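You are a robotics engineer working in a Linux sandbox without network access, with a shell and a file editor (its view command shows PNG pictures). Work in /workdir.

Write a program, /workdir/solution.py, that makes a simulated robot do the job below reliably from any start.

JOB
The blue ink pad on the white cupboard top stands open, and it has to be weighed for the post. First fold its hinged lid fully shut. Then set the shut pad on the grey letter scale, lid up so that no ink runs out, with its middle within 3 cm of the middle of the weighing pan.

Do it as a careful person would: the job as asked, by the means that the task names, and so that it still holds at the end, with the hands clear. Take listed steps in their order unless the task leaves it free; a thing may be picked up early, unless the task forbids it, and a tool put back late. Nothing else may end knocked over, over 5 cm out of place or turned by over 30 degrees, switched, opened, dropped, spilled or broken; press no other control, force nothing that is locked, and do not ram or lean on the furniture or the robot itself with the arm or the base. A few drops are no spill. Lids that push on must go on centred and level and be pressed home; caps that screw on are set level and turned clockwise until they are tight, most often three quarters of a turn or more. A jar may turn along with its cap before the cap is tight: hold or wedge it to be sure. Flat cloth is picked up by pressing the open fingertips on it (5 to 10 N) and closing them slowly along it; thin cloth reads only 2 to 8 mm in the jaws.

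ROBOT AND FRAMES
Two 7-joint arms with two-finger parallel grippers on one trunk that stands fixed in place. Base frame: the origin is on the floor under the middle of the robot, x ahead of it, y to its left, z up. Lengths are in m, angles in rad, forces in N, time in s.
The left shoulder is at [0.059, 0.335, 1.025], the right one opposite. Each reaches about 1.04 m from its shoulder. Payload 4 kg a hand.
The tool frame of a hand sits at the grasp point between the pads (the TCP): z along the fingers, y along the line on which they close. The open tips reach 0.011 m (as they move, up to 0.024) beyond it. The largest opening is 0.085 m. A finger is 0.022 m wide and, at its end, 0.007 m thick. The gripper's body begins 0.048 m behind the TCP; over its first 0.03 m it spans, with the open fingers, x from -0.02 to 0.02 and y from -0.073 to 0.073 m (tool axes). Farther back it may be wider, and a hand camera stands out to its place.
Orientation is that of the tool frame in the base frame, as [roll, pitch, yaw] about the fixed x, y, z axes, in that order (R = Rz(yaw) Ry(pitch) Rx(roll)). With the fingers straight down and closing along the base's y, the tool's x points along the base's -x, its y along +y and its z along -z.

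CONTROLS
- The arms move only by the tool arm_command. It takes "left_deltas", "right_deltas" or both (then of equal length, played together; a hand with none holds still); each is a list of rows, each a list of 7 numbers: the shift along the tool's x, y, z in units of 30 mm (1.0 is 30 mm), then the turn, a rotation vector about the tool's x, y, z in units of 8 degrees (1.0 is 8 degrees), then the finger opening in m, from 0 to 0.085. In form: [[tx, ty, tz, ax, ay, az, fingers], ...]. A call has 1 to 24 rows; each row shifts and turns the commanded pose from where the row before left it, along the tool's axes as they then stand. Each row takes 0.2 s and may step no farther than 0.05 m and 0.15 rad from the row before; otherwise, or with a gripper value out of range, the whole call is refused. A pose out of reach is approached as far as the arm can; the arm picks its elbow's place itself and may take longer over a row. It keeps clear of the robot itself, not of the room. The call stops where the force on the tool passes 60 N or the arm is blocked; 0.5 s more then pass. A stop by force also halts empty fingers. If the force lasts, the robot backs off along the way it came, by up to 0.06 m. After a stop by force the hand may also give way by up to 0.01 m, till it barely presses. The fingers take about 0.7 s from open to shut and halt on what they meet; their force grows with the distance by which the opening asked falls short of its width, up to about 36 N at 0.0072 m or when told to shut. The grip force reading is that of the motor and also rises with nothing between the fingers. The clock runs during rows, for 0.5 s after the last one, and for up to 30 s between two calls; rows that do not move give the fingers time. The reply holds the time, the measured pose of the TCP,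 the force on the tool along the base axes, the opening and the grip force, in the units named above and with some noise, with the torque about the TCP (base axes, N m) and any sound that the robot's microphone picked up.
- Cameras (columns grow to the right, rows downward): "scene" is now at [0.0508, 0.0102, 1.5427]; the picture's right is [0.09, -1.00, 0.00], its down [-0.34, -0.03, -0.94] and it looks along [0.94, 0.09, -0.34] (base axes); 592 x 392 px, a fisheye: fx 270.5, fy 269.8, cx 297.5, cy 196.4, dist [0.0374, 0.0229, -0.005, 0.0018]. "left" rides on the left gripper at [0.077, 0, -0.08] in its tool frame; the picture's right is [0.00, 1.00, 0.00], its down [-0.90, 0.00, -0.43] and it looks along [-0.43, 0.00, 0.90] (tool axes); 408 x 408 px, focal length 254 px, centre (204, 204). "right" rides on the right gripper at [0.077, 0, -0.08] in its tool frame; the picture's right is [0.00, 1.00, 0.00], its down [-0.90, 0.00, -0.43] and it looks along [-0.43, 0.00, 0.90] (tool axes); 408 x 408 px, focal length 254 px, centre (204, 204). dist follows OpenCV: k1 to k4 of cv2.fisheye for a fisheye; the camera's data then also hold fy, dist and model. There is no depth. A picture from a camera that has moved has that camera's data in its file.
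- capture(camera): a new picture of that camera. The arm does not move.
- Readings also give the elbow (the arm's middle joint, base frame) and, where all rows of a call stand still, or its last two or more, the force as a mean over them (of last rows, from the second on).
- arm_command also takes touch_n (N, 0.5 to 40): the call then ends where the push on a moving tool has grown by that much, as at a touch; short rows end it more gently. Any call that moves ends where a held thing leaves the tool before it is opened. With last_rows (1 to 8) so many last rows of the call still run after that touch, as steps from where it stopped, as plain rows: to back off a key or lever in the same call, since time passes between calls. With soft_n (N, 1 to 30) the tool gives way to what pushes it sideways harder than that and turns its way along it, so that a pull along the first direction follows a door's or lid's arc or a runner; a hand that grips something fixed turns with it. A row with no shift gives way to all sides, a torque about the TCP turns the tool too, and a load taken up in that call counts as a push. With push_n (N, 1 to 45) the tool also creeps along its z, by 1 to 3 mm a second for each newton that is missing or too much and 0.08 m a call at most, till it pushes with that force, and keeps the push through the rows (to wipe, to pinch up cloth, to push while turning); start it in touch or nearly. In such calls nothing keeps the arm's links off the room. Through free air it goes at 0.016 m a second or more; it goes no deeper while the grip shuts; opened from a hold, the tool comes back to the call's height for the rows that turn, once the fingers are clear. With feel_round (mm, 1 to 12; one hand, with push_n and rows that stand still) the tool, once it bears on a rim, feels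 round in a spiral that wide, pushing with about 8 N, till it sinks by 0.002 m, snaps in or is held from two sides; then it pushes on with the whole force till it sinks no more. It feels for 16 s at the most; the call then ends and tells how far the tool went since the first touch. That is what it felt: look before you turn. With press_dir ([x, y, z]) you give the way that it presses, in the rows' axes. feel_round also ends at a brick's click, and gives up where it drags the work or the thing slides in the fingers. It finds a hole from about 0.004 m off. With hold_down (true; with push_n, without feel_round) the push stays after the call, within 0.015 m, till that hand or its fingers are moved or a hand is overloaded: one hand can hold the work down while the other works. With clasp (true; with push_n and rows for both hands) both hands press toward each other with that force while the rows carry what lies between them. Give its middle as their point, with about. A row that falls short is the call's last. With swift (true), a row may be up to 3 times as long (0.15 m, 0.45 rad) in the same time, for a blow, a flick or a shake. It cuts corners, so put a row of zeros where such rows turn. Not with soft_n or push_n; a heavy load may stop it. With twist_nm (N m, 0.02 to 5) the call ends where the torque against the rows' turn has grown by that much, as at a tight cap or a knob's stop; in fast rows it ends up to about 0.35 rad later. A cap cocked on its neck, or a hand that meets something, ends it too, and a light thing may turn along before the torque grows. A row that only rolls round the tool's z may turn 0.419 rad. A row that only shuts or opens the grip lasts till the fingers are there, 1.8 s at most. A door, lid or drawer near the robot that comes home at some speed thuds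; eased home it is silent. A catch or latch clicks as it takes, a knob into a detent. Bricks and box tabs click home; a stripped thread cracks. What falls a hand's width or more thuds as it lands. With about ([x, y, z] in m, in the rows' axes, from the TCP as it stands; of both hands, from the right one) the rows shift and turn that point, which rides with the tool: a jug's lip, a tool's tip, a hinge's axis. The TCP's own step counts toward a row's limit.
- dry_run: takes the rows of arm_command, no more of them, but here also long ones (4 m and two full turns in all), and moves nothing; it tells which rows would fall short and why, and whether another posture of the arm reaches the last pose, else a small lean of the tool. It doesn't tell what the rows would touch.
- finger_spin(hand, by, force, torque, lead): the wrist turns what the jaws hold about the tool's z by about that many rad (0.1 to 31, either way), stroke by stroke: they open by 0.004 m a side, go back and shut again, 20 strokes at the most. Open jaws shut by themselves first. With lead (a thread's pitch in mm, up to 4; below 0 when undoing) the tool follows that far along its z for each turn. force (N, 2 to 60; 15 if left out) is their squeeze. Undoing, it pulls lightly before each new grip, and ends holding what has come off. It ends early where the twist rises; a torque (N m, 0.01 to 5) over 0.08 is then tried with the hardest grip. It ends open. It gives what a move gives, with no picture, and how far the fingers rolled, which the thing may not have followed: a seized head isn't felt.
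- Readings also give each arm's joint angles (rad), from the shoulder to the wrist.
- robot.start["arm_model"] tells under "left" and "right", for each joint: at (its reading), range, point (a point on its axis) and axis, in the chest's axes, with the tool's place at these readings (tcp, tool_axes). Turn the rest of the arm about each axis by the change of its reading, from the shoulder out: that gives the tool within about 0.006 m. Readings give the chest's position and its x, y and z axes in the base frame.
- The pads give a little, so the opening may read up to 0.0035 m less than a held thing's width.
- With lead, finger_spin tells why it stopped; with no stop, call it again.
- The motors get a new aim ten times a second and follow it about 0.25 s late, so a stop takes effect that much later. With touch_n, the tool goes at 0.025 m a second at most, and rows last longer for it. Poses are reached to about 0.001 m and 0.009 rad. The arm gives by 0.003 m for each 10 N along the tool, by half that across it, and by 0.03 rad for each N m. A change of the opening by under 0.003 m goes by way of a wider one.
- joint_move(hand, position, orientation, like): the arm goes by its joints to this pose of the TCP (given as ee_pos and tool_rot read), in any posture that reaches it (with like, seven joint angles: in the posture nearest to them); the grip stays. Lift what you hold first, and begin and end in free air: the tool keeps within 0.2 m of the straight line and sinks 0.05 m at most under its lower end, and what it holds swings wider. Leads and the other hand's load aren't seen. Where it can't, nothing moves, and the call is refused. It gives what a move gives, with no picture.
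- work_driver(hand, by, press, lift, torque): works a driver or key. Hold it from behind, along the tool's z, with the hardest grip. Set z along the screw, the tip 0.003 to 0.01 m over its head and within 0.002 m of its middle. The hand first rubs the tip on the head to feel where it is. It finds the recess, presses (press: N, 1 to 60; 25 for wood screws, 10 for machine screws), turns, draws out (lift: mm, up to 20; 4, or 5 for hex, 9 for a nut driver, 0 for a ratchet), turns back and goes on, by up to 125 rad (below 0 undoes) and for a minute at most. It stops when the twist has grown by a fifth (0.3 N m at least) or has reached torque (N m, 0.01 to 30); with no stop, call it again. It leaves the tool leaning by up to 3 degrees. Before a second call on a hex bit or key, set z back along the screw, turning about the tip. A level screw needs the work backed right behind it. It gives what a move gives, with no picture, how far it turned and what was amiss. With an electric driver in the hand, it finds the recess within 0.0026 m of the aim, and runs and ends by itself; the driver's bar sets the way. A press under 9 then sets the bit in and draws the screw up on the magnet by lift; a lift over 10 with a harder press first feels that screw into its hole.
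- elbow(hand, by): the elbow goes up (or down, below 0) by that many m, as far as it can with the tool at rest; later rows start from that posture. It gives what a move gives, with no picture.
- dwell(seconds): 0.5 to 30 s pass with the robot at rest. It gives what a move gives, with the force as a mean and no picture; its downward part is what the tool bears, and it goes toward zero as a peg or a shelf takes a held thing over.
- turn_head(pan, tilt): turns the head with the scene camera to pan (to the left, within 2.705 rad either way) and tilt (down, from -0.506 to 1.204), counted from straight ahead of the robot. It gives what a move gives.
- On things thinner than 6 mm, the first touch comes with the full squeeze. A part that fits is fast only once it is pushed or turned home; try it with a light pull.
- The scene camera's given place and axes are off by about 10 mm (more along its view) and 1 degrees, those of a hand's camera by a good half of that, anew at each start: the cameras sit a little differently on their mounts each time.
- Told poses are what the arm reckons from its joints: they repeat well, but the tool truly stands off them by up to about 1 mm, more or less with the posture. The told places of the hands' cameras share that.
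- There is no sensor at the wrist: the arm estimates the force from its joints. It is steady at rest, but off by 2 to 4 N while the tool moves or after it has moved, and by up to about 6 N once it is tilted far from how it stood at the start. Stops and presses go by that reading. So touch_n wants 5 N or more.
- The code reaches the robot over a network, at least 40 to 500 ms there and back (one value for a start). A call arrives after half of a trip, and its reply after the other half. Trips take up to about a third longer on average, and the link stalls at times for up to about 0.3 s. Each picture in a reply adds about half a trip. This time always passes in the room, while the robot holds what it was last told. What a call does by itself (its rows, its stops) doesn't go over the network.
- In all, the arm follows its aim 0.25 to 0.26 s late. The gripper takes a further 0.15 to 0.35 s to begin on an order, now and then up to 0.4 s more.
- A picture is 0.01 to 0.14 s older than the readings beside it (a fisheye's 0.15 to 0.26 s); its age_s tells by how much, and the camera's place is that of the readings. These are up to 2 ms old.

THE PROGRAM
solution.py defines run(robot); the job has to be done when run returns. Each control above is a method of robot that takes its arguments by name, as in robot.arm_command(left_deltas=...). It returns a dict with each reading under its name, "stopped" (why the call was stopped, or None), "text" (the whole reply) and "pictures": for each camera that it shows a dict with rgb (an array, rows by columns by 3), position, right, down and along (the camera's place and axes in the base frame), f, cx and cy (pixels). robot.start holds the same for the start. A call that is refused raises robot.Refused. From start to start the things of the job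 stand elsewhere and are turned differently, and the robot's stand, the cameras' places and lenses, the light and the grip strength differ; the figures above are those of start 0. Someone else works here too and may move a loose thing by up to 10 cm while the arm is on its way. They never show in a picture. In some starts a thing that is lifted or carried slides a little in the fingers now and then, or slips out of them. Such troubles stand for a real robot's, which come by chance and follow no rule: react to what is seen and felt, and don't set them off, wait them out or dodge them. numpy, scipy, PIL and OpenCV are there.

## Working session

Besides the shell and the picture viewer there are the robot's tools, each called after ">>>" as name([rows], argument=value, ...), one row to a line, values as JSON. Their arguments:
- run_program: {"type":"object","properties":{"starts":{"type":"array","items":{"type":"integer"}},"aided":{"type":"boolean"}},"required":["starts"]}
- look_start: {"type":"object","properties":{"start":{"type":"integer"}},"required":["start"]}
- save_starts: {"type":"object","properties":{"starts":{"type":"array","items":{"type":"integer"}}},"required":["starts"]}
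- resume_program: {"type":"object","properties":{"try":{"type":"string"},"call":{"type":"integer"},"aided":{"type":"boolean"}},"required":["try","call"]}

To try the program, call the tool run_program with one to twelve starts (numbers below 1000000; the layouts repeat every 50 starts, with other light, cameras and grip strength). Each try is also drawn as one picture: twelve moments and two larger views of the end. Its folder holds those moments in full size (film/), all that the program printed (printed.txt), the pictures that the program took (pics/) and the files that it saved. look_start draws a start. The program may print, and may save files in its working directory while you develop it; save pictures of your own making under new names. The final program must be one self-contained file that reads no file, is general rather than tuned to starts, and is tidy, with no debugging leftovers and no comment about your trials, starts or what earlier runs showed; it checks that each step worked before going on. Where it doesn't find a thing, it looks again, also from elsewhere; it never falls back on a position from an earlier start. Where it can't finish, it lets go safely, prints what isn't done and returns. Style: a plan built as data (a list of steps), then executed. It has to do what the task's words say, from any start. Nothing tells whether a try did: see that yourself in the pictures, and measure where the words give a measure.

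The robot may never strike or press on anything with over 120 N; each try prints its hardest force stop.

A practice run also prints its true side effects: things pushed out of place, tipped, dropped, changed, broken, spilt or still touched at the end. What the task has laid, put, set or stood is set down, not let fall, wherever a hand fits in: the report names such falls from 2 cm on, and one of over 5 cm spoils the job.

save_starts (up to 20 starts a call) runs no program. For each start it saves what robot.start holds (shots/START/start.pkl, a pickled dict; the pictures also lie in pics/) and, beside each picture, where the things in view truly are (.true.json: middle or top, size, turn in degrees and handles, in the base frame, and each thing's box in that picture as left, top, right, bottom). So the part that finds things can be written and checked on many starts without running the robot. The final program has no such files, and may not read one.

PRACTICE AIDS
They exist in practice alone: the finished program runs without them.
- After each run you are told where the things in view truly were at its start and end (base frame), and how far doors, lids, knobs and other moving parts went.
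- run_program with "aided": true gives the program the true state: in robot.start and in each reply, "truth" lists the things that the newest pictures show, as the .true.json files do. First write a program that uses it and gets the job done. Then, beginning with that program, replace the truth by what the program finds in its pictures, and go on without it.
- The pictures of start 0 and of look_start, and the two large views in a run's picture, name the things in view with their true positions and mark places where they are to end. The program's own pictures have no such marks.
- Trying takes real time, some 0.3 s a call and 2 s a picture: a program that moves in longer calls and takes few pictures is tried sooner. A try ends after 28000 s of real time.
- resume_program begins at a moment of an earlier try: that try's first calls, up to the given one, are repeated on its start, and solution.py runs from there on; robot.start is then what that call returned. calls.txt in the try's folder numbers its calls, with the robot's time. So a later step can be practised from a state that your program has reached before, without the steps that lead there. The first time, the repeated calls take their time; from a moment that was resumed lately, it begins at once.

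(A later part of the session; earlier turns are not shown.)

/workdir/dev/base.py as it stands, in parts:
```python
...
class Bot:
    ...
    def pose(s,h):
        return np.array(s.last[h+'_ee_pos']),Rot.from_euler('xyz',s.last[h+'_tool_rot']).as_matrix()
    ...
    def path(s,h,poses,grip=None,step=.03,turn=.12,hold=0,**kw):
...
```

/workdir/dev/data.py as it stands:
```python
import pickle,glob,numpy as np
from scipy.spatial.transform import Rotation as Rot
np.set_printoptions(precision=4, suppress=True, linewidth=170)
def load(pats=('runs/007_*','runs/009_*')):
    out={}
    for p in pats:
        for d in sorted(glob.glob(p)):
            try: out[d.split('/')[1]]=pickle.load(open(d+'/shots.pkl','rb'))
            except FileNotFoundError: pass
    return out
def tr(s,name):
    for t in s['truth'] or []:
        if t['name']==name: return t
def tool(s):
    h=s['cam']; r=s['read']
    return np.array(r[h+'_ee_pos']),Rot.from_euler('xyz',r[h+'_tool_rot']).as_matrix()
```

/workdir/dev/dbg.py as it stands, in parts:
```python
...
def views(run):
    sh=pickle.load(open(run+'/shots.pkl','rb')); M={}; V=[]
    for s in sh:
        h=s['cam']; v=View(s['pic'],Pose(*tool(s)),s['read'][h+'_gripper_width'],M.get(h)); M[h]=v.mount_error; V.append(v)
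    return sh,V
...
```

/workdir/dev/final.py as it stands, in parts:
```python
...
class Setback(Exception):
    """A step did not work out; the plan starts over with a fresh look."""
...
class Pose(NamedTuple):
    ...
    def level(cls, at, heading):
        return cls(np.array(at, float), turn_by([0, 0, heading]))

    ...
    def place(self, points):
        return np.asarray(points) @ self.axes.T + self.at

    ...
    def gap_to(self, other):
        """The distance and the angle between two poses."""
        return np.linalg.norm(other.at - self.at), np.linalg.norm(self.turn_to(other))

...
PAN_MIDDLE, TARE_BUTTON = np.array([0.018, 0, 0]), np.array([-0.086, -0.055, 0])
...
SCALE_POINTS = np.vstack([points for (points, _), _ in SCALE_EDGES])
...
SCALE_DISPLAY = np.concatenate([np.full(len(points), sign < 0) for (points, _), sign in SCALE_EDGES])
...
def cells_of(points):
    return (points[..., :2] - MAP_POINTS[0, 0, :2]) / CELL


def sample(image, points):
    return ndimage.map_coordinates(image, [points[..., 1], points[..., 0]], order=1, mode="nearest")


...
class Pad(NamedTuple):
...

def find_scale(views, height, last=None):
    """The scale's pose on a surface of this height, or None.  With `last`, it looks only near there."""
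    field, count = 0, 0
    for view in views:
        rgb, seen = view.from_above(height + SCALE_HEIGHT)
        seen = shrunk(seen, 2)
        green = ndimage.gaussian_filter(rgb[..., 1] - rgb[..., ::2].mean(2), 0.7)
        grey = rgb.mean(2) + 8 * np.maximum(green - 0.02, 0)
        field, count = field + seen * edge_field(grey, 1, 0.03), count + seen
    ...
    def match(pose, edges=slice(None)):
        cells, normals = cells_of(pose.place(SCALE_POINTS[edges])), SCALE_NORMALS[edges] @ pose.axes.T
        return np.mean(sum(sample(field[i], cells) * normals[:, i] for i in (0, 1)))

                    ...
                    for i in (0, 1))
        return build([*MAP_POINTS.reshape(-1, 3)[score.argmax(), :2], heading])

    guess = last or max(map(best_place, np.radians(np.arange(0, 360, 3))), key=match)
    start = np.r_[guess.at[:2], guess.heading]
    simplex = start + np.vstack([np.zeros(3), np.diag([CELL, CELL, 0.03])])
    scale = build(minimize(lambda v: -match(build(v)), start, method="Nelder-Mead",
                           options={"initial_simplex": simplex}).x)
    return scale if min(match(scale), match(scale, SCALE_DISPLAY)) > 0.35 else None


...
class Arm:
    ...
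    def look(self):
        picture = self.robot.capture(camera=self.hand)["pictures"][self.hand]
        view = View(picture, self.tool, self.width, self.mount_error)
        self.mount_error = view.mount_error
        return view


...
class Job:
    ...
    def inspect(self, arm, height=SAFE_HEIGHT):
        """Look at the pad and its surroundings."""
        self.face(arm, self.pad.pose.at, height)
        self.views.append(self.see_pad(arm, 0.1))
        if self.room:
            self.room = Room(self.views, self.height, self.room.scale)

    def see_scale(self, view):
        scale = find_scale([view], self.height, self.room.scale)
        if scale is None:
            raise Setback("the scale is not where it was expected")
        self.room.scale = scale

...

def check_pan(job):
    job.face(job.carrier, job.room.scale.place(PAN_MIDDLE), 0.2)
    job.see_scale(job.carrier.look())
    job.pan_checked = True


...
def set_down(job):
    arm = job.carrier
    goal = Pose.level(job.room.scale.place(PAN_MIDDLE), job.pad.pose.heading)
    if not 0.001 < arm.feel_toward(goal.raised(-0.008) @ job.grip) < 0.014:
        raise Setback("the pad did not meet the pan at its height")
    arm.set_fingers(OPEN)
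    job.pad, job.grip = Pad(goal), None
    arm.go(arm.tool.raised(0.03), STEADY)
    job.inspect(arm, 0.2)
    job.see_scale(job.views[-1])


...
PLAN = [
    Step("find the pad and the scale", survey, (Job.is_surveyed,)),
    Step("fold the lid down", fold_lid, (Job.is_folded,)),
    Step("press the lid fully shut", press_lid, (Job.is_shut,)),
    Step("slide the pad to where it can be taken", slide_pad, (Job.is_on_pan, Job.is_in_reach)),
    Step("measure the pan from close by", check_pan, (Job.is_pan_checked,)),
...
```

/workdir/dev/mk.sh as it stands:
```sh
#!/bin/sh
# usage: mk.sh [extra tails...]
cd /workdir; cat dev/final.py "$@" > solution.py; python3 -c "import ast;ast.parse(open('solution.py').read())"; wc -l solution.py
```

View /workdir/pics/v.png

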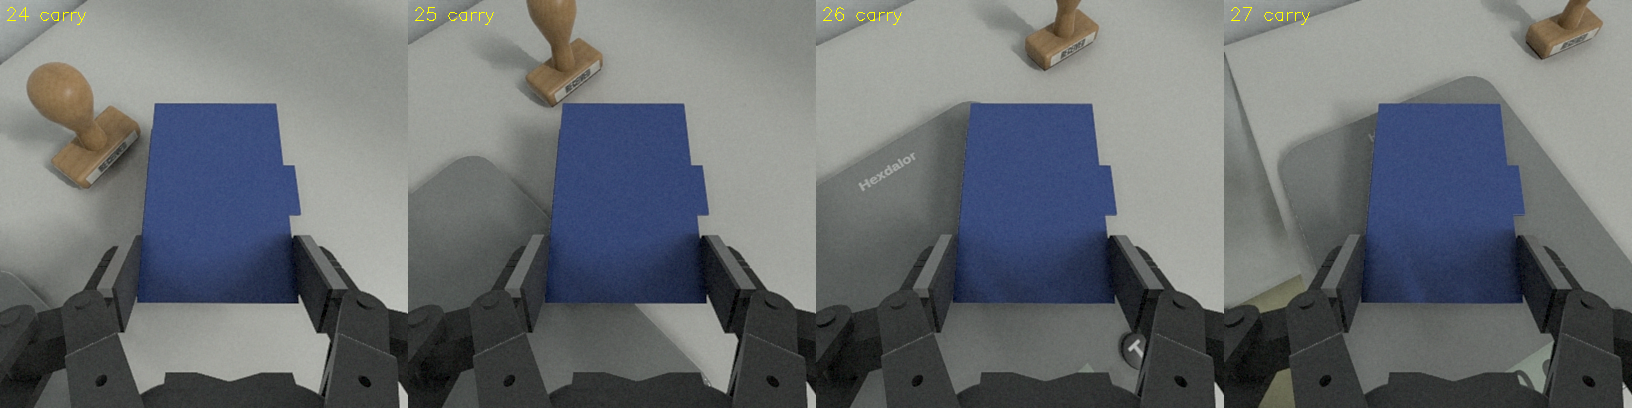

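```bash
cd /workdir; cat > dev/e3.py <<'E'
import sys,re; sys.path.insert(0,'dev')
from dbg import *
import final, inspect
src=inspect.getsource(final.find_scale).replace("return scale if min(match(scale), match(scale, SCALE_DISPLAY)) > 0.35 else None","return scale,match(scale),match(scale,SCALE_DISPLAY),sample((count>0)*1.,cells_of(scale.place(SCALE_POINTS))).mean()")
ns=dict(vars(final)); exec(src,ns); fs=ns['find_scale']
T={51:(.806,.153),53:(.942,.19),54:(.791,.19),55:(.806,.216),56:(.923,.09),58:(.903,.14),61:(.756,.001),62:(.855,.19),63:(.756,.052),64:(.756,.189),65:(.806,.049),67:(.771,.14),68:(.806,.214),69:(.756,.092),71:(.882,.19),73:(.756,.129),74:(.806,.218),75:(.842,.09),77:(.806,.22),78:(.857,.14),79:(.9,.19),83:(.873,.14),84:(.806,.113),85:(.856,-.001)}
rng=np.random.default_rng(0)
for run in sorted(glob.glob('runs/01[34]_*')):
    sh,V=views(run); t=np.array(T[int(run[-2:])])
    i0=max(i for i,s in enumerate(sh) if s['tag']=='check_pan'); i=max(i for i,s in enumerate(sh) if s['tag']=='carry')
    sc,m,d,sh0=fs([V[i0]],0.799); s2,m2,d2,sh2=fs([V[i]],0.799,sc)
    bad=[]
    for k in range(8):
        a=k*np.pi/4; g=Pose(sc.at+rng.uniform(.03,.1)*np.array([np.cos(a),np.sin(a),0]),sc.axes); s3,m3,d3,sh3=fs([V[i]],0.799,g)
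        if s3.gap_to(sc)[0]>.012: bad.append('%.2f/%.2f'%(m3,sh3))
    print(run[-2:],'full %.2f/%.2f'%(m,sh0),np.round(1000*(sc.place(PAN_MIDDLE)[:2]-t)),'held %.2f/%.2f'%(m2,sh2),np.round(1000*(s2.place(PAN_MIDDLE)[:2]-t)),' '.join(bad))
E
python3 dev/e3.py
```

```text
51 full 0.66/0.92 [3. 4.] held 0.23/0.31 [ 5. -0.] 0.13/0.46 0.01/0.17 0.08/0.20 0.05/0.19 0.01/0.50
53 full 0.72/0.99 [3. 3.] held 0.23/0.30 [5. 0.] 0.21/0.46 0.07/0.16 0.04/0.08 0.05/0.08 0.12/0.35 0.04/0.17 0.12/0.35
54 full 0.70/0.98 [3. 3.] held 0.23/0.31 [7. 0.] 0.15/0.46 0.01/0.24 0.04/0.07 0.08/0.21 0.12/0.36 0.05/0.18 0.02/0.47
55 full 0.58/0.95 [2. 6.] held 0.19/0.28 [3. 1.] 0.14/0.46 0.02/0.20 0.03/0.07 0.03/0.10 -0.00/0.09 0.05/0.17 0.02/0.42
56 full 0.67/0.96 [3. 2.] held 0.25/0.31 [4. 1.] 0.14/0.42 0.06/0.21 0.05/0.07 0.03/0.06 0.00/0.09 0.04/0.19
58 full 0.67/0.95 [3. 2.] held 0.24/0.31 [ 7. -1.] 0.13/0.45 0.03/0.26 0.05/0.07 0.10/0.15 0.01/0.08 0.11/0.49
61 full 0.68/0.95 [4. 2.] held 0.22/0.28 [6. 0.] 0.00/0.14 0.06/0.08 0.09/0.14 0.10/0.41 0.06/0.29
62 full 0.70/0.95 [1. 4.] held 0.22/0.28 [3. 3.] 0.13/0.39 0.01/0.13 0.12/0.34 0.12/0.34
63 full 0.68/0.92 [4. 3.] held 0.20/0.25 [5. 3.] 0.11/0.44 0.02/0.15 0.06/0.09 0.00/0.00 0.09/0.14 0.12/0.35 0.04/0.24 0.02/0.65
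64 full 0.59/0.96 [3. 4.] held 0.21/0.31 [6. 1.] 0.17/0.47 0.01/0.18 0.06/0.10 0.10/0.41 0.11/0.17 -0.00/0.09 0.05/0.19 0.01/0.38
65 full 0.72/0.98 [3. 3.] held 0.21/0.27 [6. 1.] 0.10/0.39 0.01/0.16 0.05/0.07 0.03/0.07 0.00/0.08 0.05/0.18 0.02/0.49
67 full 0.70/0.96 [4. 3.] held 0.25/0.31 [5. 0.] 0.15/0.46 0.01/0.21 0.05/0.09 0.03/0.08 0.10/0.16 0.08/0.20 0.03/0.48
68 full 0.61/1.00 [2. 2.] held 0.18/0.30 [ 6. -1.] 0.11/0.46 0.01/0.17 0.04/0.09 0.02/0.07 0.08/0.13 0.07/0.20 0.06/0.19 0.03/0.37
69 full 0.69/0.88 [1. 5.] held 0.22/0.28 [2. 1.] 0.14/0.47 0.02/0.20 0.04/0.06 0.01/0.04 0.00/0.09 0.05/0.19
71 full 0.70/0.94 [3. 2.] held 0.23/0.30 [ 4. -0.] 0.22/0.48 0.04/0.07 0.03/0.10 0.05/0.08 0.13/0.37 0.04/0.18 0.13/0.37
73 full 0.66/0.93 [3. 3.] held 0.22/0.29 [8. 1.] 0.13/0.44 0.01/0.21 0.05/0.08 0.02/0.07 0.10/0.14 0.12/0.34 0.04/0.18 0.02/0.38
74 full 0.62/0.97 [2. 3.] held 0.20/0.31 [6. 1.] 0.14/0.43 0.03/0.22 0.03/0.08 0.09/0.41 0.00/0.10 0.13/0.35 0.11/0.44
75 full 0.66/0.95 [4. 4.] held 0.22/0.29 [8. 2.] 0.21/0.44 0.06/0.17 0.04/0.07 0.05/0.13 0.11/0.17 0.03/0.18 0.04/0.28
77 full 0.69/0.94 [2. 2.] held 0.23/0.30 [4. 1.] 0.13/0.48 0.02/0.16 0.05/0.12 -0.00/0.10 0.12/0.39 0.02/0.40
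78 full 0.68/0.95 [2. 2.] held 0.23/0.30 [ 6. -0.] 0.04/0.14 0.05/0.07 0.02/0.06 0.10/0.16 0.12/0.37 0.04/0.19
79 full 0.70/0.97 [3. 1.] held 0.23/0.29 [ 3. -0.] 0.21/0.48 0.08/0.23 0.07/0.20 0.04/0.11 0.11/0.34 0.08/0.27 0.08/0.32
83 full 0.70/0.96 [3. 3.] held 0.23/0.30 [ 6. -1.] 0.21/0.49 0.05/0.07 0.05/0.07 0.07/0.20 0.10/0.14 0.13/0.35 0.04/0.19 0.09/0.42
84 full 0.66/0.90 [2. 3.] held 0.22/0.30 [ 6. -1.] 0.10/0.46 0.01/0.12 0.05/0.08 0.02/0.07 0.07/0.29 0.12/0.35 0.10/0.46
85 full 0.70/0.95 [3. 3.] held 0.21/0.27 [4. 0.] 0.11/0.36 0.06/0.14 0.05/0.06 0.06/0.14 0.09/0.14 0.07/0.28
```

```bash
cd /workdir; python3 - <<'E'
p='dev/final.py'; s=open(p).read()
def rep(a,b):
    global s
    assert s.count(a)==1,(s.count(a),a); s=s.replace(a,b)
rep('''    return scale if min(match(scale), match(scale, SCALE_DISPLAY)) > 0.35 else None
''','''    # What shows of the scale has to match; where it is expected, a third of its edges will do.
    shown = sample(np.minimum(count, 1.0), cells_of(scale.place(SCALE_POINTS)))
    parts = [slice(None)] if last and shown[SCALE_DISPLAY].mean() < 0.5 else [slice(None), SCALE_DISPLAY]
    fits = all(match(scale, part) > 0.38 * max(shown[part].mean(), 0.3 if last else 0.9) for part in parts)
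    return scale if fits else None
''')
rep('''        if scale is None:
            raise Setback("the scale is not where it was expected")
''','''        if scale is None or scale.gap_to(self.room.scale)[0] > 0.02:
            raise Setback("the scale is not where it was expected")
''')
rep('''    goal = Pose.level(job.room.scale.place(PAN_MIDDLE), job.pad.pose.heading)
''','''    goal = Pose.level(job.room.scale.place(PAN_MIDDLE), job.pad.pose.heading)
    job.see_scale(arm.look())
''')
open(p,'w').write(s)
E
cat > dev/tail_fold.py <<'E'

# ---- stress test: the believed pad is off when the lid is folded
_once = []
def _wrong_fold(job, _act=PLAN[1].act):
    if not _once:
        _once.append(1); r = np.random.default_rng()
        a = r.choice([0, 0, 0, np.pi, np.pi, .7, -.7, 2.4, -2.4]) + r.normal(0, .2); d = r.uniform(.03, .1) * np.array([np.cos(a), np.sin(a), 0])
        job.pad = job.pad._replace(pose=Pose(job.pad.pose.at + d, job.pad.pose.axes)); print("belief off by", d)
    _act(job)
PLAN[1] = PLAN[1]._replace(act=_wrong_fold)
PLAN[3:8] = []
E
dev/mk.sh dev/tail.py dev/tail_fold.py
```

```text
1062 solution.py
```

>>> run_program(starts=[54,55,61,63,64,69,75,84,56,78], aided=true)

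```text
start 54: the program ran to its end; ended at 92 s after 51 calls; force stops 0; side effects: none; picture: runs/015_start54/film.png
truly, at the start (base frame, m): ink pad lid middle [0.671, -0.162, 0.848], turned to 95.1 degrees (shut 0.0, open 170.0); ink pad middle [0.626, -0.162, 0.807], turned -90.0 degrees; letter scale pan top [0.791, 0.19, 0.818], turned -90.0 degrees; letter scale tare button middle [0.687, 0.135, 0.819], slid to -0.0 (shut 0.0, open 0.002); pickup card middle [0.69, -0.31, 0.8], turned 0.0 degrees; new tape roll middle [0.708, -0.46, 0.824], turned 0.0 degrees; letter scale middle [0.773, 0.19, 0.809], turned -90.0 degrees
truly, at the end (base frame, m): ink pad lid middle [0.684, -0.19, 0.815], turned to -0.0 degrees (shut 0.0, open 170.0); ink pad middle [0.685, -0.19, 0.807], turned -80.0 degrees; letter scale pan top [0.791, 0.19, 0.818], turned -90.0 degrees; new tape roll middle [0.708, -0.46, 0.824], turned 0.0 degrees; pickup card middle [0.69, -0.31, 0.8], turned 0.0 degrees; letter scale tare button middle [0.687, 0.135, 0.819], slid to -0.0 (shut 0.0, open 0.002); teaspoon middle [0.698, -0.565, 0.807], turned 3.0 degrees; letter scale middle [0.773, 0.19, 0.809], turned -90.0 degrees; red-edged seal sticker middle [0.879, -0.422, 0.828], turned -82.0 degrees; mug middle [0.668, -0.67, 0.847], turned 100.0 degrees
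truly, parts that move: ink pad lid turns from 0 (shut) to 170 (open) degrees: 95.1 at the start, -0 to 97 on the way, -0 at the end; letter scale tare button slides from 0 (shut) to 2 (open) mm: -0 at the start, -0 to -0 on the way, -0 at the end; top supply cupboard drawer slides from 0 (shut) to 308 (open) mm: 0 at the start, 0 to 0 on the way, 0 at the end
belief off by [-0.0423  0.0401  0.    ]
Could not fold the lid down: the pad is not where it was expected.
Done: the pad is shut and lies 399 mm from the middle of the pan.

start 55: the program ran to its end; ended at 71 s after 36 calls; force stops 0; side effects: none; picture: runs/015_start55/film.png
truly, at the start (base frame, m): ink pad lid middle [0.779, 0.011, 0.848], turned to 95.1 degrees (shut 0.0, open 170.0); ink pad middle [0.734, 0.011, 0.807], turned -90.0 degrees; letter scale pan top [0.806, 0.216, 0.818], turned -90.0 degrees; letter scale tare button middle [0.702, 0.161, 0.819], slid to -0.0 (shut 0.0, open 0.002); letter scale middle [0.788, 0.216, 0.809], turned -90.0 degrees
truly, at the end (base frame, m): ink pad lid middle [0.733, 0.011, 0.815], turned to -0.0 degrees (shut 0.0, open 170.0); ink pad middle [0.734, 0.011, 0.807], turned -90.0 degrees; letter scale pan top [0.806, 0.216, 0.818], turned -90.0 degrees; pickup card middle [0.74, -0.36, 0.8], turned 0.0 degrees; new tape roll middle [0.758, -0.51, 0.824], turned 0.0 degrees; letter scale middle [0.788, 0.216, 0.809], turned -90.0 degrees
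truly, parts that move: ink pad lid turns from 0 (shut) to 170 (open) degrees: 95.1 at the start, -0 to 95.1 on the way, -0 at the end; letter scale tare button slides from 0 (shut) to 2 (open) mm: -0 at the start, -0 to -0 on the way, -0 at the end; left supply cupboard door turns from 0 (shut) to 108 (open) degrees: 0 at the start, 0 to 0 on the way, 0 at the end
belief off by [0.0568 0.0515 0.    ]
Done: the pad is shut and lies 219 mm from the middle of the pan.

start 61: the program ran to its end; ended at 101 s after 55 calls; force stops 0; side effects: none; picture: runs/015_start61/film.png
truly, at the start (base frame, m): ink pad lid middle [0.689, -0.201, 0.848], turned to 95.1 degrees (shut 0.0, open 170.0); ink pad middle [0.644, -0.201, 0.807], turned -90.0 degrees; letter scale pan top [0.756, 0.001, 0.818], turned -90.0 degrees; letter scale tare button middle [0.652, -0.054, 0.819], slid to -0.0 (shut 0.0, open 0.002); letter scale middle [0.738, 0.001, 0.809], turned -90.0 degrees; pickup card middle [0.69, -0.41, 0.8], turned 0.0 degrees
truly, at the end (base frame, m): ink pad lid middle [0.644, -0.201, 0.815], turned to -0.0 degrees (shut 0.0, open 170.0); ink pad middle [0.645, -0.201, 0.807], turned -90.0 degrees; letter scale pan top [0.756, 0.001, 0.818], turned -90.0 degrees; pickup card middle [0.69, -0.41, 0.8], turned 0.0 degrees; new tape roll middle [0.708, -0.56, 0.824], turned 0.0 degrees; letter scale tare button middle [0.652, -0.054, 0.819], slid to -0.0 (shut 0.0, open 0.002)
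truly, parts that move: ink pad lid turns from 0 (shut) to 170 (open) degrees: 95.1 at the start, -0 to 95.1 on the way, -0 at the end; letter scale tare button slides from 0 (shut) to 2 (open) mm: -0 at the start, -0 to -0 on the way, -0 at the end; top supply cupboard drawer slides from 0 (shut) to 308 (open) mm: 0 at the start, 0 to 0 on the way, 0 at the end
belief off by [-0.0223  0.0521  0.    ]
Could not fold the lid down: the check afterwards failed.
Done: the pad is shut and lies 235 mm from the middle of the pan.

start 63: the program ran to its end; ended at 90 s after 51 calls; force stops 0; side effects: none; picture: runs/015_start63/film.png
truly, at the start (base frame, m): ink pad lid middle [0.781, -0.225, 0.848], turned to 95.1 degrees (shut 0.0, open 170.0); ink pad middle [0.736, -0.225, 0.807], turned -90.0 degrees; letter scale pan top [0.756, 0.052, 0.818], turned -90.0 degrees; letter scale tare button middle [0.652, -0.003, 0.819], slid to -0.0 (shut 0.0, open 0.002); letter scale middle [0.738, 0.052, 0.809], turned -90.0 degrees; pickup card middle [0.69, -0.36, 0.8], turned 0.0 degrees; new tape roll middle [0.708, -0.51, 0.824], turned 0.0 degrees; rubber stamp middle [0.858, -0.128, 0.839], turned -90.0 degrees
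truly, at the end (base frame, m): ink pad lid middle [0.736, -0.225, 0.815], turned to -0.0 degrees (shut 0.0, open 170.0); ink pad middle [0.737, -0.225, 0.807], turned -90.0 degrees; letter scale pan top [0.756, 0.052, 0.818], turned -90.0 degrees; pickup card middle [0.69, -0.36, 0.8], turned 0.0 degrees; new tape roll middle [0.708, -0.51, 0.824], turned 0.0 degrees; teaspoon middle [0.698, -0.615, 0.807], turned 3.0 degrees; red-edged seal sticker middle [0.879, -0.472, 0.828], turned -82.0 degrees
truly, parts that move: ink pad lid turns from 0 (shut) to 170 (open) degrees: 95.1 at the start, -0 to 95.1 on the way, -0 at the end; letter scale tare button slides from 0 (shut) to 2 (open) mm: -0 at the start, -0 to -0 on the way, -0 at the end; top supply cupboard drawer slides from 0 (shut) to 308 (open) mm: 0 at the start, 0 to 0 on the way, 0 at the end
belief off by [-0.0481  0.082   0.    ]
Could not fold the lid down: the pad is not where it was expected.
Done: the pad is shut and lies 281 mm from the middle of the pan.

start 64: the program ran to its end; ended at 63 s after 32 calls; force stops 0; side effects: none; picture: runs/015_start64/film.png
truly, at the start (base frame, m): ink pad lid middle [0.731, -0.16, 0.848], turned to 95.1 degrees (shut 0.0, open 170.0); ink pad middle [0.686, -0.16, 0.807], turned -90.0 degrees; letter scale pan top [0.756, 0.189, 0.818], turned -90.0 degrees; letter scale tare button middle [0.652, 0.134, 0.819], slid to -0.0 (shut 0.0, open 0.002); letter scale middle [0.738, 0.189, 0.809], turned -90.0 degrees; pickup card middle [0.69, -0.36, 0.8], turned 0.0 degrees; rubber stamp middle [0.858, 0.009, 0.839], turned -90.0 degrees
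truly, at the end (base frame, m): ink pad lid middle [0.699, -0.159, 0.815], turned to -0.0 degrees (shut 0.0, open 170.0); ink pad middle [0.7, -0.159, 0.807], turned -90.0 degrees; letter scale pan top [0.756, 0.189, 0.818], turned -90.0 degrees; pickup card middle [0.69, -0.36, 0.8], turned 0.0 degrees; new tape roll middle [0.708, -0.51, 0.824], turned 0.0 degrees; letter scale tare button middle [0.652, 0.134, 0.819], slid to -0.0 (shut 0.0, open 0.002); letter scale middle [0.738, 0.189, 0.809], turned -90.0 degrees; teaspoon middle [0.698, -0.615, 0.807], turned 3.0 degrees; red-edged seal sticker middle [0.879, -0.472, 0.828], turned -82.0 degrees
truly, parts that move: ink pad lid turns from 0 (shut) to 170 (open) degrees: 95.1 at the start, -0 to 95.1 on the way, -0 at the end; letter scale tare button slides from 0 (shut) to 2 (open) mm: -0 at the start, -0 to -0 on the way, -0 at the end; top supply cupboard drawer slides from 0 (shut) to 308 (open) mm: 0 at the start, 0 to 0 on the way, 0 at the end
belief off by [ 0.0501 -0.0247  0.    ]
Done: the pad is shut and lies 360 mm from the middle of the pan.

start 69: the program ran to its end; ended at 87 s after 44 calls; force stops 0; side effects: none; picture: runs/015_start69/film.png
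truly, at the start (base frame, m): ink pad lid middle [0.732, -0.084, 0.848], turned to 95.1 degrees (shut 0.0, open 170.0); ink pad middle [0.687, -0.084, 0.807], turned -90.0 degrees; letter scale pan top [0.756, 0.092, 0.818], turned -90.0 degrees; pickup card middle [0.69, -0.36, 0.8], turned 0.0 degrees; letter scale middle [0.738, 0.092, 0.809], turned -90.0 degrees; new tape roll middle [0.708, -0.51, 0.824], turned 0.0 degrees
truly, at the end (base frame, m): ink pad lid middle [0.686, -0.085, 0.815], turned to -0.0 degrees (shut 0.0, open 170.0); ink pad middle [0.687, -0.085, 0.807], turned -90.0 degrees; letter scale pan top [0.756, 0.092, 0.818], turned -90.0 degrees; pickup card middle [0.69, -0.36, 0.8], turned 0.0 degrees; new tape roll middle [0.708, -0.51, 0.824], turned 0.0 degrees; teaspoon middle [0.698, -0.615, 0.807], turned 3.0 degrees; letter scale middle [0.738, 0.092, 0.809], turned -90.0 degrees; red-edged seal sticker middle [0.879, -0.472, 0.828], turned -82.0 degrees; letter scale tare button middle [0.652, 0.037, 0.819], slid to -0.0 (shut 0.0, open 0.002)
truly, parts that move: ink pad lid turns from 0 (shut) to 170 (open) degrees: 95.1 at the start, -0 to 95.1 on the way, -0 at the end; letter scale tare button slides from 0 (shut) to 2 (open) mm: -0 at the start, -0 to -0 on the way, -0 at the end; top supply cupboard drawer slides from 0 (shut) to 308 (open) mm: 0 at the start, 0 to 0 on the way, 0 at the end; left supply cupboard door turns from 0 (shut) to 108 (open) degrees: 0 at the start, 0 to 0 on the way, 0 at the end
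belief off by [ 0.0915 -0.0068  0.    ]
Could not fold the lid down: the fingers met something firmer than the lid.
Done: the pad is shut and lies 196 mm from the middle of the pan.

start 75: the program ran to its end; ended at 80 s after 44 calls; force stops 0; side effects: none; picture: runs/015_start75/film.png
truly, at the start (base frame, m): ink pad lid middle [0.723, -0.252, 0.848], turned to 95.1 degrees (shut 0.0, open 170.0); ink pad middle [0.678, -0.252, 0.807], turned -90.0 degrees; letter scale pan top [0.842, 0.09, 0.818], turned -90.0 degrees; letter scale tare button middle [0.738, 0.035, 0.819], slid to -0.0 (shut 0.0, open 0.002); letter scale middle [0.824, 0.09, 0.809], turned -90.0 degrees; pickup card middle [0.69, -0.41, 0.8], turned 0.0 degrees
truly, at the end (base frame, m): ink pad lid middle [0.675, -0.252, 0.815], turned to -0.0 degrees (shut 0.0, open 170.0); ink pad middle [0.676, -0.252, 0.807], turned -89.0 degrees; letter scale pan top [0.842, 0.09, 0.818], turned -90.0 degrees; pickup card middle [0.69, -0.41, 0.8], turned 0.0 degrees; new tape roll middle [0.708, -0.56, 0.824], turned 0.0 degrees
truly, parts that move: ink pad lid turns from 0 (shut) to 170 (open) degrees: 95.1 at the start, -0 to 95.1 on the way, -0 at the end; letter scale tare button slides from 0 (shut) to 2 (open) mm: -0 at the start, -0 to -0 on the way, -0 at the end; top supply cupboard drawer slides from 0 (shut) to 308 (open) mm: 0 at the start, 0 to 0 on the way, 0 at the end
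belief off by [ 0.0725 -0.024   0.    ]
Could not fold the lid down: the fingers met something firmer than the lid.
Done: the pad is shut and lies 385 mm from the middle of the pan.

start 84: the program ran to its end; ended at 69 s after 32 calls; force stops 0; side effects: none; picture: runs/015_start84/film.png
truly, at the start (base frame, m): ink pad lid middle [0.728, -0.121, 0.848], turned to 95.1 degrees (shut 0.0, open 170.0); ink pad middle [0.683, -0.121, 0.807], turned -90.0 degrees; letter scale pan top [0.806, 0.113, 0.818], turned -90.0 degrees; letter scale tare button middle [0.702, 0.058, 0.819], slid to -0.0 (shut 0.0, open 0.002); letter scale middle [0.788, 0.113, 0.809], turned -90.0 degrees
truly, at the end (base frame, m): ink pad lid middle [0.683, -0.122, 0.815], turned to -0.0 degrees (shut 0.0, open 170.0); ink pad middle [0.684, -0.122, 0.807], turned -90.0 degrees; letter scale pan top [0.806, 0.113, 0.818], turned -90.0 degrees; pickup card middle [0.74, -0.31, 0.8], turned 0.0 degrees; new tape roll middle [0.758, -0.46, 0.824], turned 0.0 degrees; teaspoon middle [0.748, -0.565, 0.807], turned 3.0 degrees; letter scale tare button middle [0.702, 0.058, 0.819], slid to -0.0 (shut 0.0, open 0.002)
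truly, parts that move: ink pad lid turns from 0 (shut) to 170 (open) degrees: 95.1 at the start, -0 to 95.1 on the way, -0 at the end; letter scale tare button slides from 0 (shut) to 2 (open) mm: -0 at the start, -0 to -0 on the way, -0 at the end; top supply cupboard drawer slides from 0 (shut) to 308 (open) mm: 0 at the start, 0 to 0 on the way, 0 at the end
belief off by [0.0205 0.0238 0.    ]
Done: the pad is shut and lies 269 mm from the middle of the pan.

start 56: the program ran to its end; ended at 64 s after 34 calls; force stops 0; side effects: none; picture: runs/015_start56/film.png
truly, at the start (base frame, m): ink pad lid middle [0.775, -0.17, 0.848], turned to 95.1 degrees (shut 0.0, open 170.0); ink pad middle [0.73, -0.17, 0.807], turned -90.0 degrees; letter scale pan top [0.923, 0.09, 0.818], turned -90.0 degrees; pickup card middle [0.79, -0.41, 0.8], turned 0.0 degrees; new tape roll middle [0.808, -0.56, 0.824], turned 0.0 degrees
truly, at the end (base frame, m): ink pad lid middle [0.73, -0.17, 0.815], turned to -0.0 degrees (shut 0.0, open 170.0); ink pad middle [0.731, -0.17, 0.807], turned -90.0 degrees; letter scale pan top [0.923, 0.09, 0.818], turned -90.0 degrees; pickup card middle [0.79, -0.41, 0.8], turned 0.0 degrees; new tape roll middle [0.808, -0.56, 0.824], turned 0.0 degrees
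truly, parts that move: ink pad lid turns from 0 (shut) to 170 (open) degrees: 95.1 at the start, -0 to 95.1 on the way, -0 at the end; letter scale tare button slides from 0 (shut) to 2 (open) mm: -0 at the start, -0 to -0 on the way, -0 at the end; top supply cupboard drawer slides from 0 (shut) to 308 (open) mm: 0 at the start, 0 to 0 on the way, 0 at the end; left supply cupboard door turns from 0 (shut) to 108 (open) degrees: 0 at the start, 0 to 0 on the way, 0 at the end
belief off by [ 0.0431 -0.0365  0.    ]
Done: the pad is shut and lies 326 mm from the middle of the pan.

start 78: the program ran to its end; ended at 74 s after 35 calls; force stops 0; side effects: none; picture: runs/015_start78/film.png
truly, at the start (base frame, m): ink pad lid middle [0.768, -0.17, 0.848], turned to 95.1 degrees (shut 0.0, open 170.0); ink pad middle [0.723, -0.17, 0.807], turned -90.0 degrees; letter scale pan top [0.857, 0.14, 0.818], turned -90.0 degrees; pickup card middle [0.74, -0.36, 0.8], turned 0.0 degrees; letter scale tare button middle [0.753, 0.085, 0.819], slid to -0.0 (shut 0.0, open 0.002); new tape roll middle [0.758, -0.51, 0.824], turned 0.0 degrees
truly, at the end (base frame, m): ink pad lid middle [0.756, -0.17, 0.815], turned to -0.0 degrees (shut 0.0, open 170.0); ink pad middle [0.757, -0.17, 0.807], turned -79.0 degrees; letter scale pan top [0.857, 0.14, 0.818], turned -90.0 degrees; pickup card middle [0.74, -0.36, 0.8], turned 0.0 degrees; new tape roll middle [0.758, -0.51, 0.824], turned 0.0 degrees
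truly, parts that move: ink pad lid turns from 0 (shut) to 170 (open) degrees: 95.1 at the start, -0 to 95.1 on the way, -0 at the end; letter scale tare button slides from 0 (shut) to 2 (open) mm: -0 at the start, -0 to -0 on the way, -0 at the end; top supply cupboard drawer slides from 0 (shut) to 308 (open) mm: 0 at the start, 0 to 0 on the way, 0 at the end
belief off by [0.0612 0.007  0.    ]
Done: the pad is shut and lies 328 mm from the middle of the pan.
```

```bash
cd /workdir; for s in 54 78 64; do echo == $s; sed -n '/STEP fold/,/STEP press/p' runs/015_start$s/log.txt | cut -c1-150 | head -16; done
sed -i 's/a = r.choice.*$/d = np.array([{0.626: -.025, 0.644: -.035, 0.686: -.045, 0.734: -.06, 0.683: -.03, 0.678: -.018}[min([0.626, 0.644, 0.686, 0.734, 0.683, 0.678], key=lambda x: abs(x - .001 - job.pad.pose.at[0]))], r.normal(0, .01), 0])/' dev/tail_fold.py; dev/mk.sh dev/tail.py dev/tail_fold.py
```

```text
== 54
  33.0 STEP fold the lid down
  33.0   choose_sweep 45 0.0s
  37.4    move right [ 0.6425 -0.1217  0.9547] err 0.9mm 0.009 F [-4.3, 0.1, 2.3] w 0.01 q [ 1.1  0.6  0.8  1.9 -0.7  0.1  0.2]  
  38.2    move right [ 0.6435 -0.1225  0.9339] err 0.9mm 0.009 F [-3.4, 0.4, 2.1] w 0.01 q [ 1.   0.6  0.7  1.9 -0.7  0.   0.2]  
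  45.4    move right [ 0.5469 -0.1222  0.86  ] err 0.7mm 0.007 F [-4.1, 1.4, 2.5] w 0.01 q [ 1.   0.6  0.4  2.2 -0.7 -0.4  0.1] {'touch_n': 10} 
  47.1    move right [ 0.5464 -0.1212  0.94  ] err 1.2mm 0.002 F [-4.1, 0.9, 1.8] w 0.0852 q [ 1.3  0.5  0.9  2.2 -0.9 -0.   0.3]  
  48.6    move right [ 0.5196 -0.1485  0.9405] err 0.5mm 0.004 F [-3.2, 0.3, 1.0] w 0.0852 q [ 0.3  0.3 -0.1  2.3 -0.1 -0.3  0.1]  
  48.6 look 6 right ('truth', [0.685, -0.19, 0.807], 10.0, 0, 97.0)
  48.6   track_pad None fit 9.00 0.1s
  48.6 SETBACK Setback('the pad is not where it was expected')
  48.6 STEP find the pad and the scale
  50.9    move left [0.605  0.1694 1.1656] err 1.1mm 0.004 F [0.8, 1.0, 0.5] w 0.0852 q [ 0.4  0.3  0.1  1.3  0.2  1.1 -0.4]  
  50.9 look 7 left ('truth', [0.685, -0.19, 0.807], 10.0, 0, 97.0)
  53.4    move right [ 0.6053 -0.1701  1.1638] err 1.3mm 0.003 F [-1.7, -0.9, 1.2] w 0.0852 q [ 0.7  0.3  0.5  1.3 -0.   1.1 -0.3]  
  53.4 look 8 right ('truth', [0.685, -0.19, 0.807], 10.0, 0, 97.0)
  55.0    move left [0.7142 0.1705 1.1646] err 0.7mm 0.006 F [2.2, -0.4, 0.8] w 0.0852 q [ 0.3  0.6  0.1  0.8  0.1  1.3 -0.3]  
== 78
  42.0 STEP fold the lid down
  42.0   choose_sweep 45 0.0s
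  46.8    move right [ 0.8427 -0.1634  0.9541] err 0.9mm 0.005 F [0.4, -0.4, -0.9] w 0.0104 q [ 0.5  0.8  0.4  1.2 -0.1  0.4 -0.2]  
  47.9    move right [ 0.8431 -0.1618  0.9343] err 0.9mm 0.004 F [0.5, -0.2, -0.3] w 0.0104 q [ 0.5  0.9  0.4  1.2 -0.1  0.3 -0.2]  
  55.5    move right [ 0.7481 -0.1634  0.8588] err 1.1mm 0.004 F [2.2, 0.2, -0.2] w 0.0104 q [ 0.6  0.8  0.4  1.7 -0.2 -0.1 -0.3] {'touch_n': 10}  hea
  57.3    move right [ 0.7478 -0.163   0.9404] err 1.0mm 0.004 F [0.4, -0.6, 0.0] w 0.0853 q [ 0.6  0.7  0.4  1.6 -0.1  0.1 -0.2]  
  58.6    move right [ 0.7171 -0.1787  0.9401] err 0.8mm 0.004 F [0.9, -1.0, -0.1] w 0.0853 q [ 0.2  0.6  0.   1.8 -0.   0.   0. ]  
  58.6 look 6 right ('truth', [0.756, -0.17, 0.807], 11.0, 0, -0.0)
  58.6   track_pad [ 0.7567 -0.1701  0.7993] hd 11.3 slant 0.0 lid 0.0 fit 0.23 0.1s
  58.6 STEP press the lid fully shut
== 64
  33.5 STEP fold the lid down
  33.5   choose_sweep 45 0.0s
  37.9    move right [ 0.7951 -0.186   0.9541] err 0.9mm 0.008 F [-4.1, -3.0, -0.2] w 0.0104 q [ 0.5  0.7  0.4  1.5 -0.3  0.2 -0.1]  
  38.8    move right [ 0.795  -0.1853  0.9342] err 0.6mm 0.011 F [-2.8, -2.4, 1.2] w 0.0104 q [ 0.5  0.8  0.4  1.5 -0.3  0.2 -0.1]  
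  46.0    move right [ 0.6979 -0.1863  0.8584] err 2.0mm 0.006 F [-2.6, -3.8, 0.9] w 0.0104 q [ 0.6  0.7  0.3  1.9 -0.3 -0.2 -0.1] {'touch_n': 10}  he
  47.7    move right [ 0.6977 -0.1855  0.9401] err 1.0mm 0.005 F [-3.3, -1.6, -1.3] w 0.0848 q [ 0.6  0.6  0.5  1.8 -0.3  0.  -0.1]  
  48.8    move right [ 0.6683 -0.1996  0.9412] err 1.6mm 0.005 F [-2.2, -2.2, 0.2] w 0.0848 q [ 0.2  0.5 -0.   1.9 -0.1 -0.1  0.1]  
  49.8    move right [ 0.6676 -0.2015  0.9393] err 1.3mm 0.003 F [-3.5, -2.7, 0.6] w 0.0848 q [ 0.2  0.5 -0.   1.9 -0.1 -0.1  0.1]  
  49.8 look 6 right ('truth', [0.699, -0.159, 0.807], 0.0, 0, -0.0)
  49.8   track_pad [ 0.6989 -0.1596  0.7997] hd 0.2 slant 0.0 lid 0.0 fit 0.16 0.1s
  49.8 STEP press the lid fully shut
1062 solution.py
```

>>> run_program(starts=[54,55,61,64,75], aided=true)

```text
start 54: the program ran to its end; ended at 101 s after 53 calls; force stops 0; side effects: none; picture: runs/016_start54/film.png
truly, at the start (base frame, m): ink pad lid middle [0.671, -0.162, 0.848], turned to 95.1 degrees (shut 0.0, open 170.0); ink pad middle [0.626, -0.162, 0.807], turned -90.0 degrees; letter scale pan top [0.791, 0.19, 0.818], turned -90.0 degrees; letter scale tare button middle [0.687, 0.135, 0.819], slid to -0.0 (shut 0.0, open 0.002); pickup card middle [0.69, -0.31, 0.8], turned 0.0 degrees; new tape roll middle [0.708, -0.46, 0.824], turned 0.0 degrees; letter scale middle [0.773, 0.19, 0.809], turned -90.0 degrees
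truly, at the end (base frame, m): ink pad lid middle [0.626, -0.162, 0.815], turned to -0.0 degrees (shut 0.0, open 170.0); ink pad middle [0.627, -0.162, 0.807], turned -90.0 degrees; letter scale pan top [0.791, 0.19, 0.818], turned -90.0 degrees; new tape roll middle [0.708, -0.46, 0.824], turned 0.0 degrees; pickup card middle [0.69, -0.31, 0.8], turned 0.0 degrees; letter scale tare button middle [0.687, 0.135, 0.819], slid to -0.0 (shut 0.0, open 0.002); teaspoon middle [0.698, -0.565, 0.807], turned 3.0 degrees; letter scale middle [0.773, 0.19, 0.809], turned -90.0 degrees; red-edged seal sticker middle [0.879, -0.422, 0.828], turned -82.0 degrees; mug middle [0.668, -0.67, 0.847], turned 100.0 degrees
truly, parts that move: ink pad lid turns from 0 (shut) to 170 (open) degrees: 95.1 at the start, -0 to 95.1 on the way, -0 at the end; letter scale tare button slides from 0 (shut) to 2 (open) mm: -0 at the start, -0 to -0 on the way, -0 at the end; top supply cupboard drawer slides from 0 (shut) to 308 (open) mm: 0 at the start, 0 to 0 on the way, 0 at the end
belief off by [-0.025   0.0051  0.    ]
Could not fold the lid down: the check afterwards failed.
Done: the pad is shut and lies 393 mm from the middle of the pan.

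start 55: the program ran to its end; ended at 101 s after 57 calls; force stops 0; side effects: none; picture: runs/016_start55/film.png
truly, at the start (base frame, m): ink pad lid middle [0.779, 0.011, 0.848], turned to 95.1 degrees (shut 0.0, open 170.0); ink pad middle [0.734, 0.011, 0.807], turned -90.0 degrees; letter scale pan top [0.806, 0.216, 0.818], turned -90.0 degrees; letter scale tare button middle [0.702, 0.161, 0.819], slid to -0.0 (shut 0.0, open 0.002); letter scale middle [0.788, 0.216, 0.809], turned -90.0 degrees
truly, at the end (base frame, m): ink pad lid middle [0.734, 0.011, 0.815], turned to -0.0 degrees (shut 0.0, open 170.0); ink pad middle [0.735, 0.011, 0.807], turned -90.0 degrees; letter scale pan top [0.806, 0.216, 0.818], turned -90.0 degrees; pickup card middle [0.74, -0.36, 0.8], turned 0.0 degrees; new tape roll middle [0.758, -0.51, 0.824], turned 0.0 degrees; letter scale middle [0.788, 0.216, 0.809], turned -90.0 degrees
truly, parts that move: ink pad lid turns from 0 (shut) to 170 (open) degrees: 95.1 at the start, -0 to 95.1 on the way, -0 at the end; letter scale tare button slides from 0 (shut) to 2 (open) mm: -0 at the start, -0 to -0 on the way, -0 at the end; left supply cupboard door turns from 0 (shut) to 108 (open) degrees: 0 at the start, 0 to 0 on the way, 0 at the end
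belief off by [-0.06   -0.0114  0.    ]
Could not fold the lid down: the pad is not where it was expected.
Done: the pad is shut and lies 220 mm from the middle of the pan.

start 61: the program ran to its end; ended at 101 s after 52 calls; force stops 0; side effects: none; picture: runs/016_start61/film.png
truly, at the start (base frame, m): ink pad lid middle [0.689, -0.201, 0.848], turned to 95.1 degrees (shut 0.0, open 170.0); ink pad middle [0.644, -0.201, 0.807], turned -90.0 degrees; letter scale pan top [0.756, 0.001, 0.818], turned -90.0 degrees; letter scale tare button middle [0.652, -0.054, 0.819], slid to -0.0 (shut 0.0, open 0.002); letter scale middle [0.738, 0.001, 0.809], turned -90.0 degrees; pickup card middle [0.69, -0.41, 0.8], turned 0.0 degrees
truly, at the end (base frame, m): ink pad lid middle [0.644, -0.2, 0.815], turned to -0.0 degrees (shut 0.0, open 170.0); ink pad middle [0.645, -0.2, 0.807], turned -90.0 degrees; letter scale pan top [0.756, 0.001, 0.818], turned -90.0 degrees; pickup card middle [0.69, -0.41, 0.8], turned 0.0 degrees; new tape roll middle [0.708, -0.56, 0.824], turned 0.0 degrees; letter scale tare button middle [0.652, -0.054, 0.819], slid to -0.0 (shut 0.0, open 0.002)
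truly, parts that move: ink pad lid turns from 0 (shut) to 170 (open) degrees: 95.1 at the start, -0 to 95.1 on the way, -0 at the end; letter scale tare button slides from 0 (shut) to 2 (open) mm: -0 at the start, -0 to -0 on the way, -0 at the end; top supply cupboard drawer slides from 0 (shut) to 308 (open) mm: 0 at the start, 0 to 0 on the way, 0 at the end
belief off by [-0.035 -0.019  0.   ]
Could not fold the lid down: the check afterwards failed.
Done: the pad is shut and lies 234 mm from the middle of the pan.

start 64: the program ran to its end; ended at 96 s after 51 calls; force stops 0; side effects: none; picture: runs/016_start64/film.png
truly, at the start (base frame, m): ink pad lid middle [0.731, -0.16, 0.848], turned to 95.1 degrees (shut 0.0, open 170.0); ink pad middle [0.686, -0.16, 0.807], turned -90.0 degrees; letter scale pan top [0.756, 0.189, 0.818], turned -90.0 degrees; letter scale tare button middle [0.652, 0.134, 0.819], slid to -0.0 (shut 0.0, open 0.002); letter scale middle [0.738, 0.189, 0.809], turned -90.0 degrees; pickup card middle [0.69, -0.36, 0.8], turned 0.0 degrees; rubber stamp middle [0.858, 0.009, 0.839], turned -90.0 degrees
truly, at the end (base frame, m): ink pad lid middle [0.686, -0.16, 0.815], turned to -0.0 degrees (shut 0.0, open 170.0); ink pad middle [0.687, -0.16, 0.807], turned -90.0 degrees; letter scale pan top [0.756, 0.189, 0.818], turned -90.0 degrees; pickup card middle [0.69, -0.36, 0.8], turned 0.0 degrees; new tape roll middle [0.708, -0.51, 0.824], turned 0.0 degrees; letter scale tare button middle [0.652, 0.134, 0.819], slid to -0.0 (shut 0.0, open 0.002); letter scale middle [0.738, 0.189, 0.809], turned -90.0 degrees; teaspoon middle [0.698, -0.615, 0.807], turned 3.0 degrees; red-edged seal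 sticker middle [0.879, -0.472, 0.828], turned -82.0 degrees
truly, parts that move: ink pad lid turns from 0 (shut) to 170 (open) degrees: 95.1 at the start, -0 to 95.1 on the way, -0 at the end; letter scale tare button slides from 0 (shut) to 2 (open) mm: -0 at the start, -0 to -0 on the way, -0 at the end; top supply cupboard drawer slides from 0 (shut) to 308 (open) mm: 0 at the start, 0 to 0 on the way, 0 at the end
belief off by [-0.045   0.0019  0.    ]
Could not fold the lid down: the check afterwards failed.
Done: the pad is shut and lies 355 mm from the middle of the pan.

start 75: the program ran to its end; ended at 445 s after 227 calls; force stops 0; side effects: ink pad on the floor; picture: runs/016_start75/film.png
truly, at the start (base frame, m): ink pad lid middle [0.723, -0.252, 0.848], turned to 95.1 degrees (shut 0.0, open 170.0); ink pad middle [0.678, -0.252, 0.807], turned -90.0 degrees; letter scale pan top [0.842, 0.09, 0.818], turned -90.0 degrees; letter scale tare button middle [0.738, 0.035, 0.819], slid to -0.0 (shut 0.0, open 0.002); letter scale middle [0.824, 0.09, 0.809], turned -90.0 degrees; pickup card middle [0.69, -0.41, 0.8], turned 0.0 degrees
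truly, at the end (base frame, m): ink pad lid middle [0.47, -0.487, 0.013], turned to 170.0 degrees (shut 0.0, open 170.0); ink pad middle [0.541, -0.463, 0.007], turned 109.0 degrees; letter scale pan top [0.842, 0.09, 0.818], turned -90.0 degrees; letter scale middle [0.824, 0.09, 0.809], turned -90.0 degrees; letter scale tare button middle [0.738, 0.035, 0.819], slid to -0.0 (shut 0.0, open 0.002); rubber stamp middle [0.944, -0.09, 0.839], turned -90.0 degrees; pickup card middle [0.88, -0.37, 0.8], turned 0.0 degrees; pickup card middle [0.69, -0.41, 0.8], turned 0.0 degrees
truly, parts that move: ink pad lid turns from 0 (shut) to 170 (open) degrees: 95.1 at the start, 95.1 to 170 on the way, 170 at the end; letter scale tare button slides from 0 (shut) to 2 (open) mm: -0 at the start, -0 to -0 on the way, -0 at the end; top supply cupboard drawer slides from 0 (shut) to 308 (open) mm: 0 at the start, 0 to 0 on the way, 0 at the end
belief off by [-0.018   0.0045  0.    ]
Could not fold the lid down: the pad is not where it was expected.
Could not fold the lid down: the check afterwards failed.
Could not fold the lid down: the check afterwards failed.
Could not fold the lid down: the check afterwards failed.
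Could not fold the lid down: the check afterwards failed.
Could not fold the lid down: the check afterwards failed.
Could not fold the lid down: the check afterwards failed.
Could not fold the lid down: the check afterwards failed.
Could not fold the lid down: the pad is not where it was expected.
Could not find the pad and the scale: the pad or the scale is nowhere to be seen.
Not done: find the pad and the scale; fold the lid down; press the lid fully shut; move the hands clear.
```

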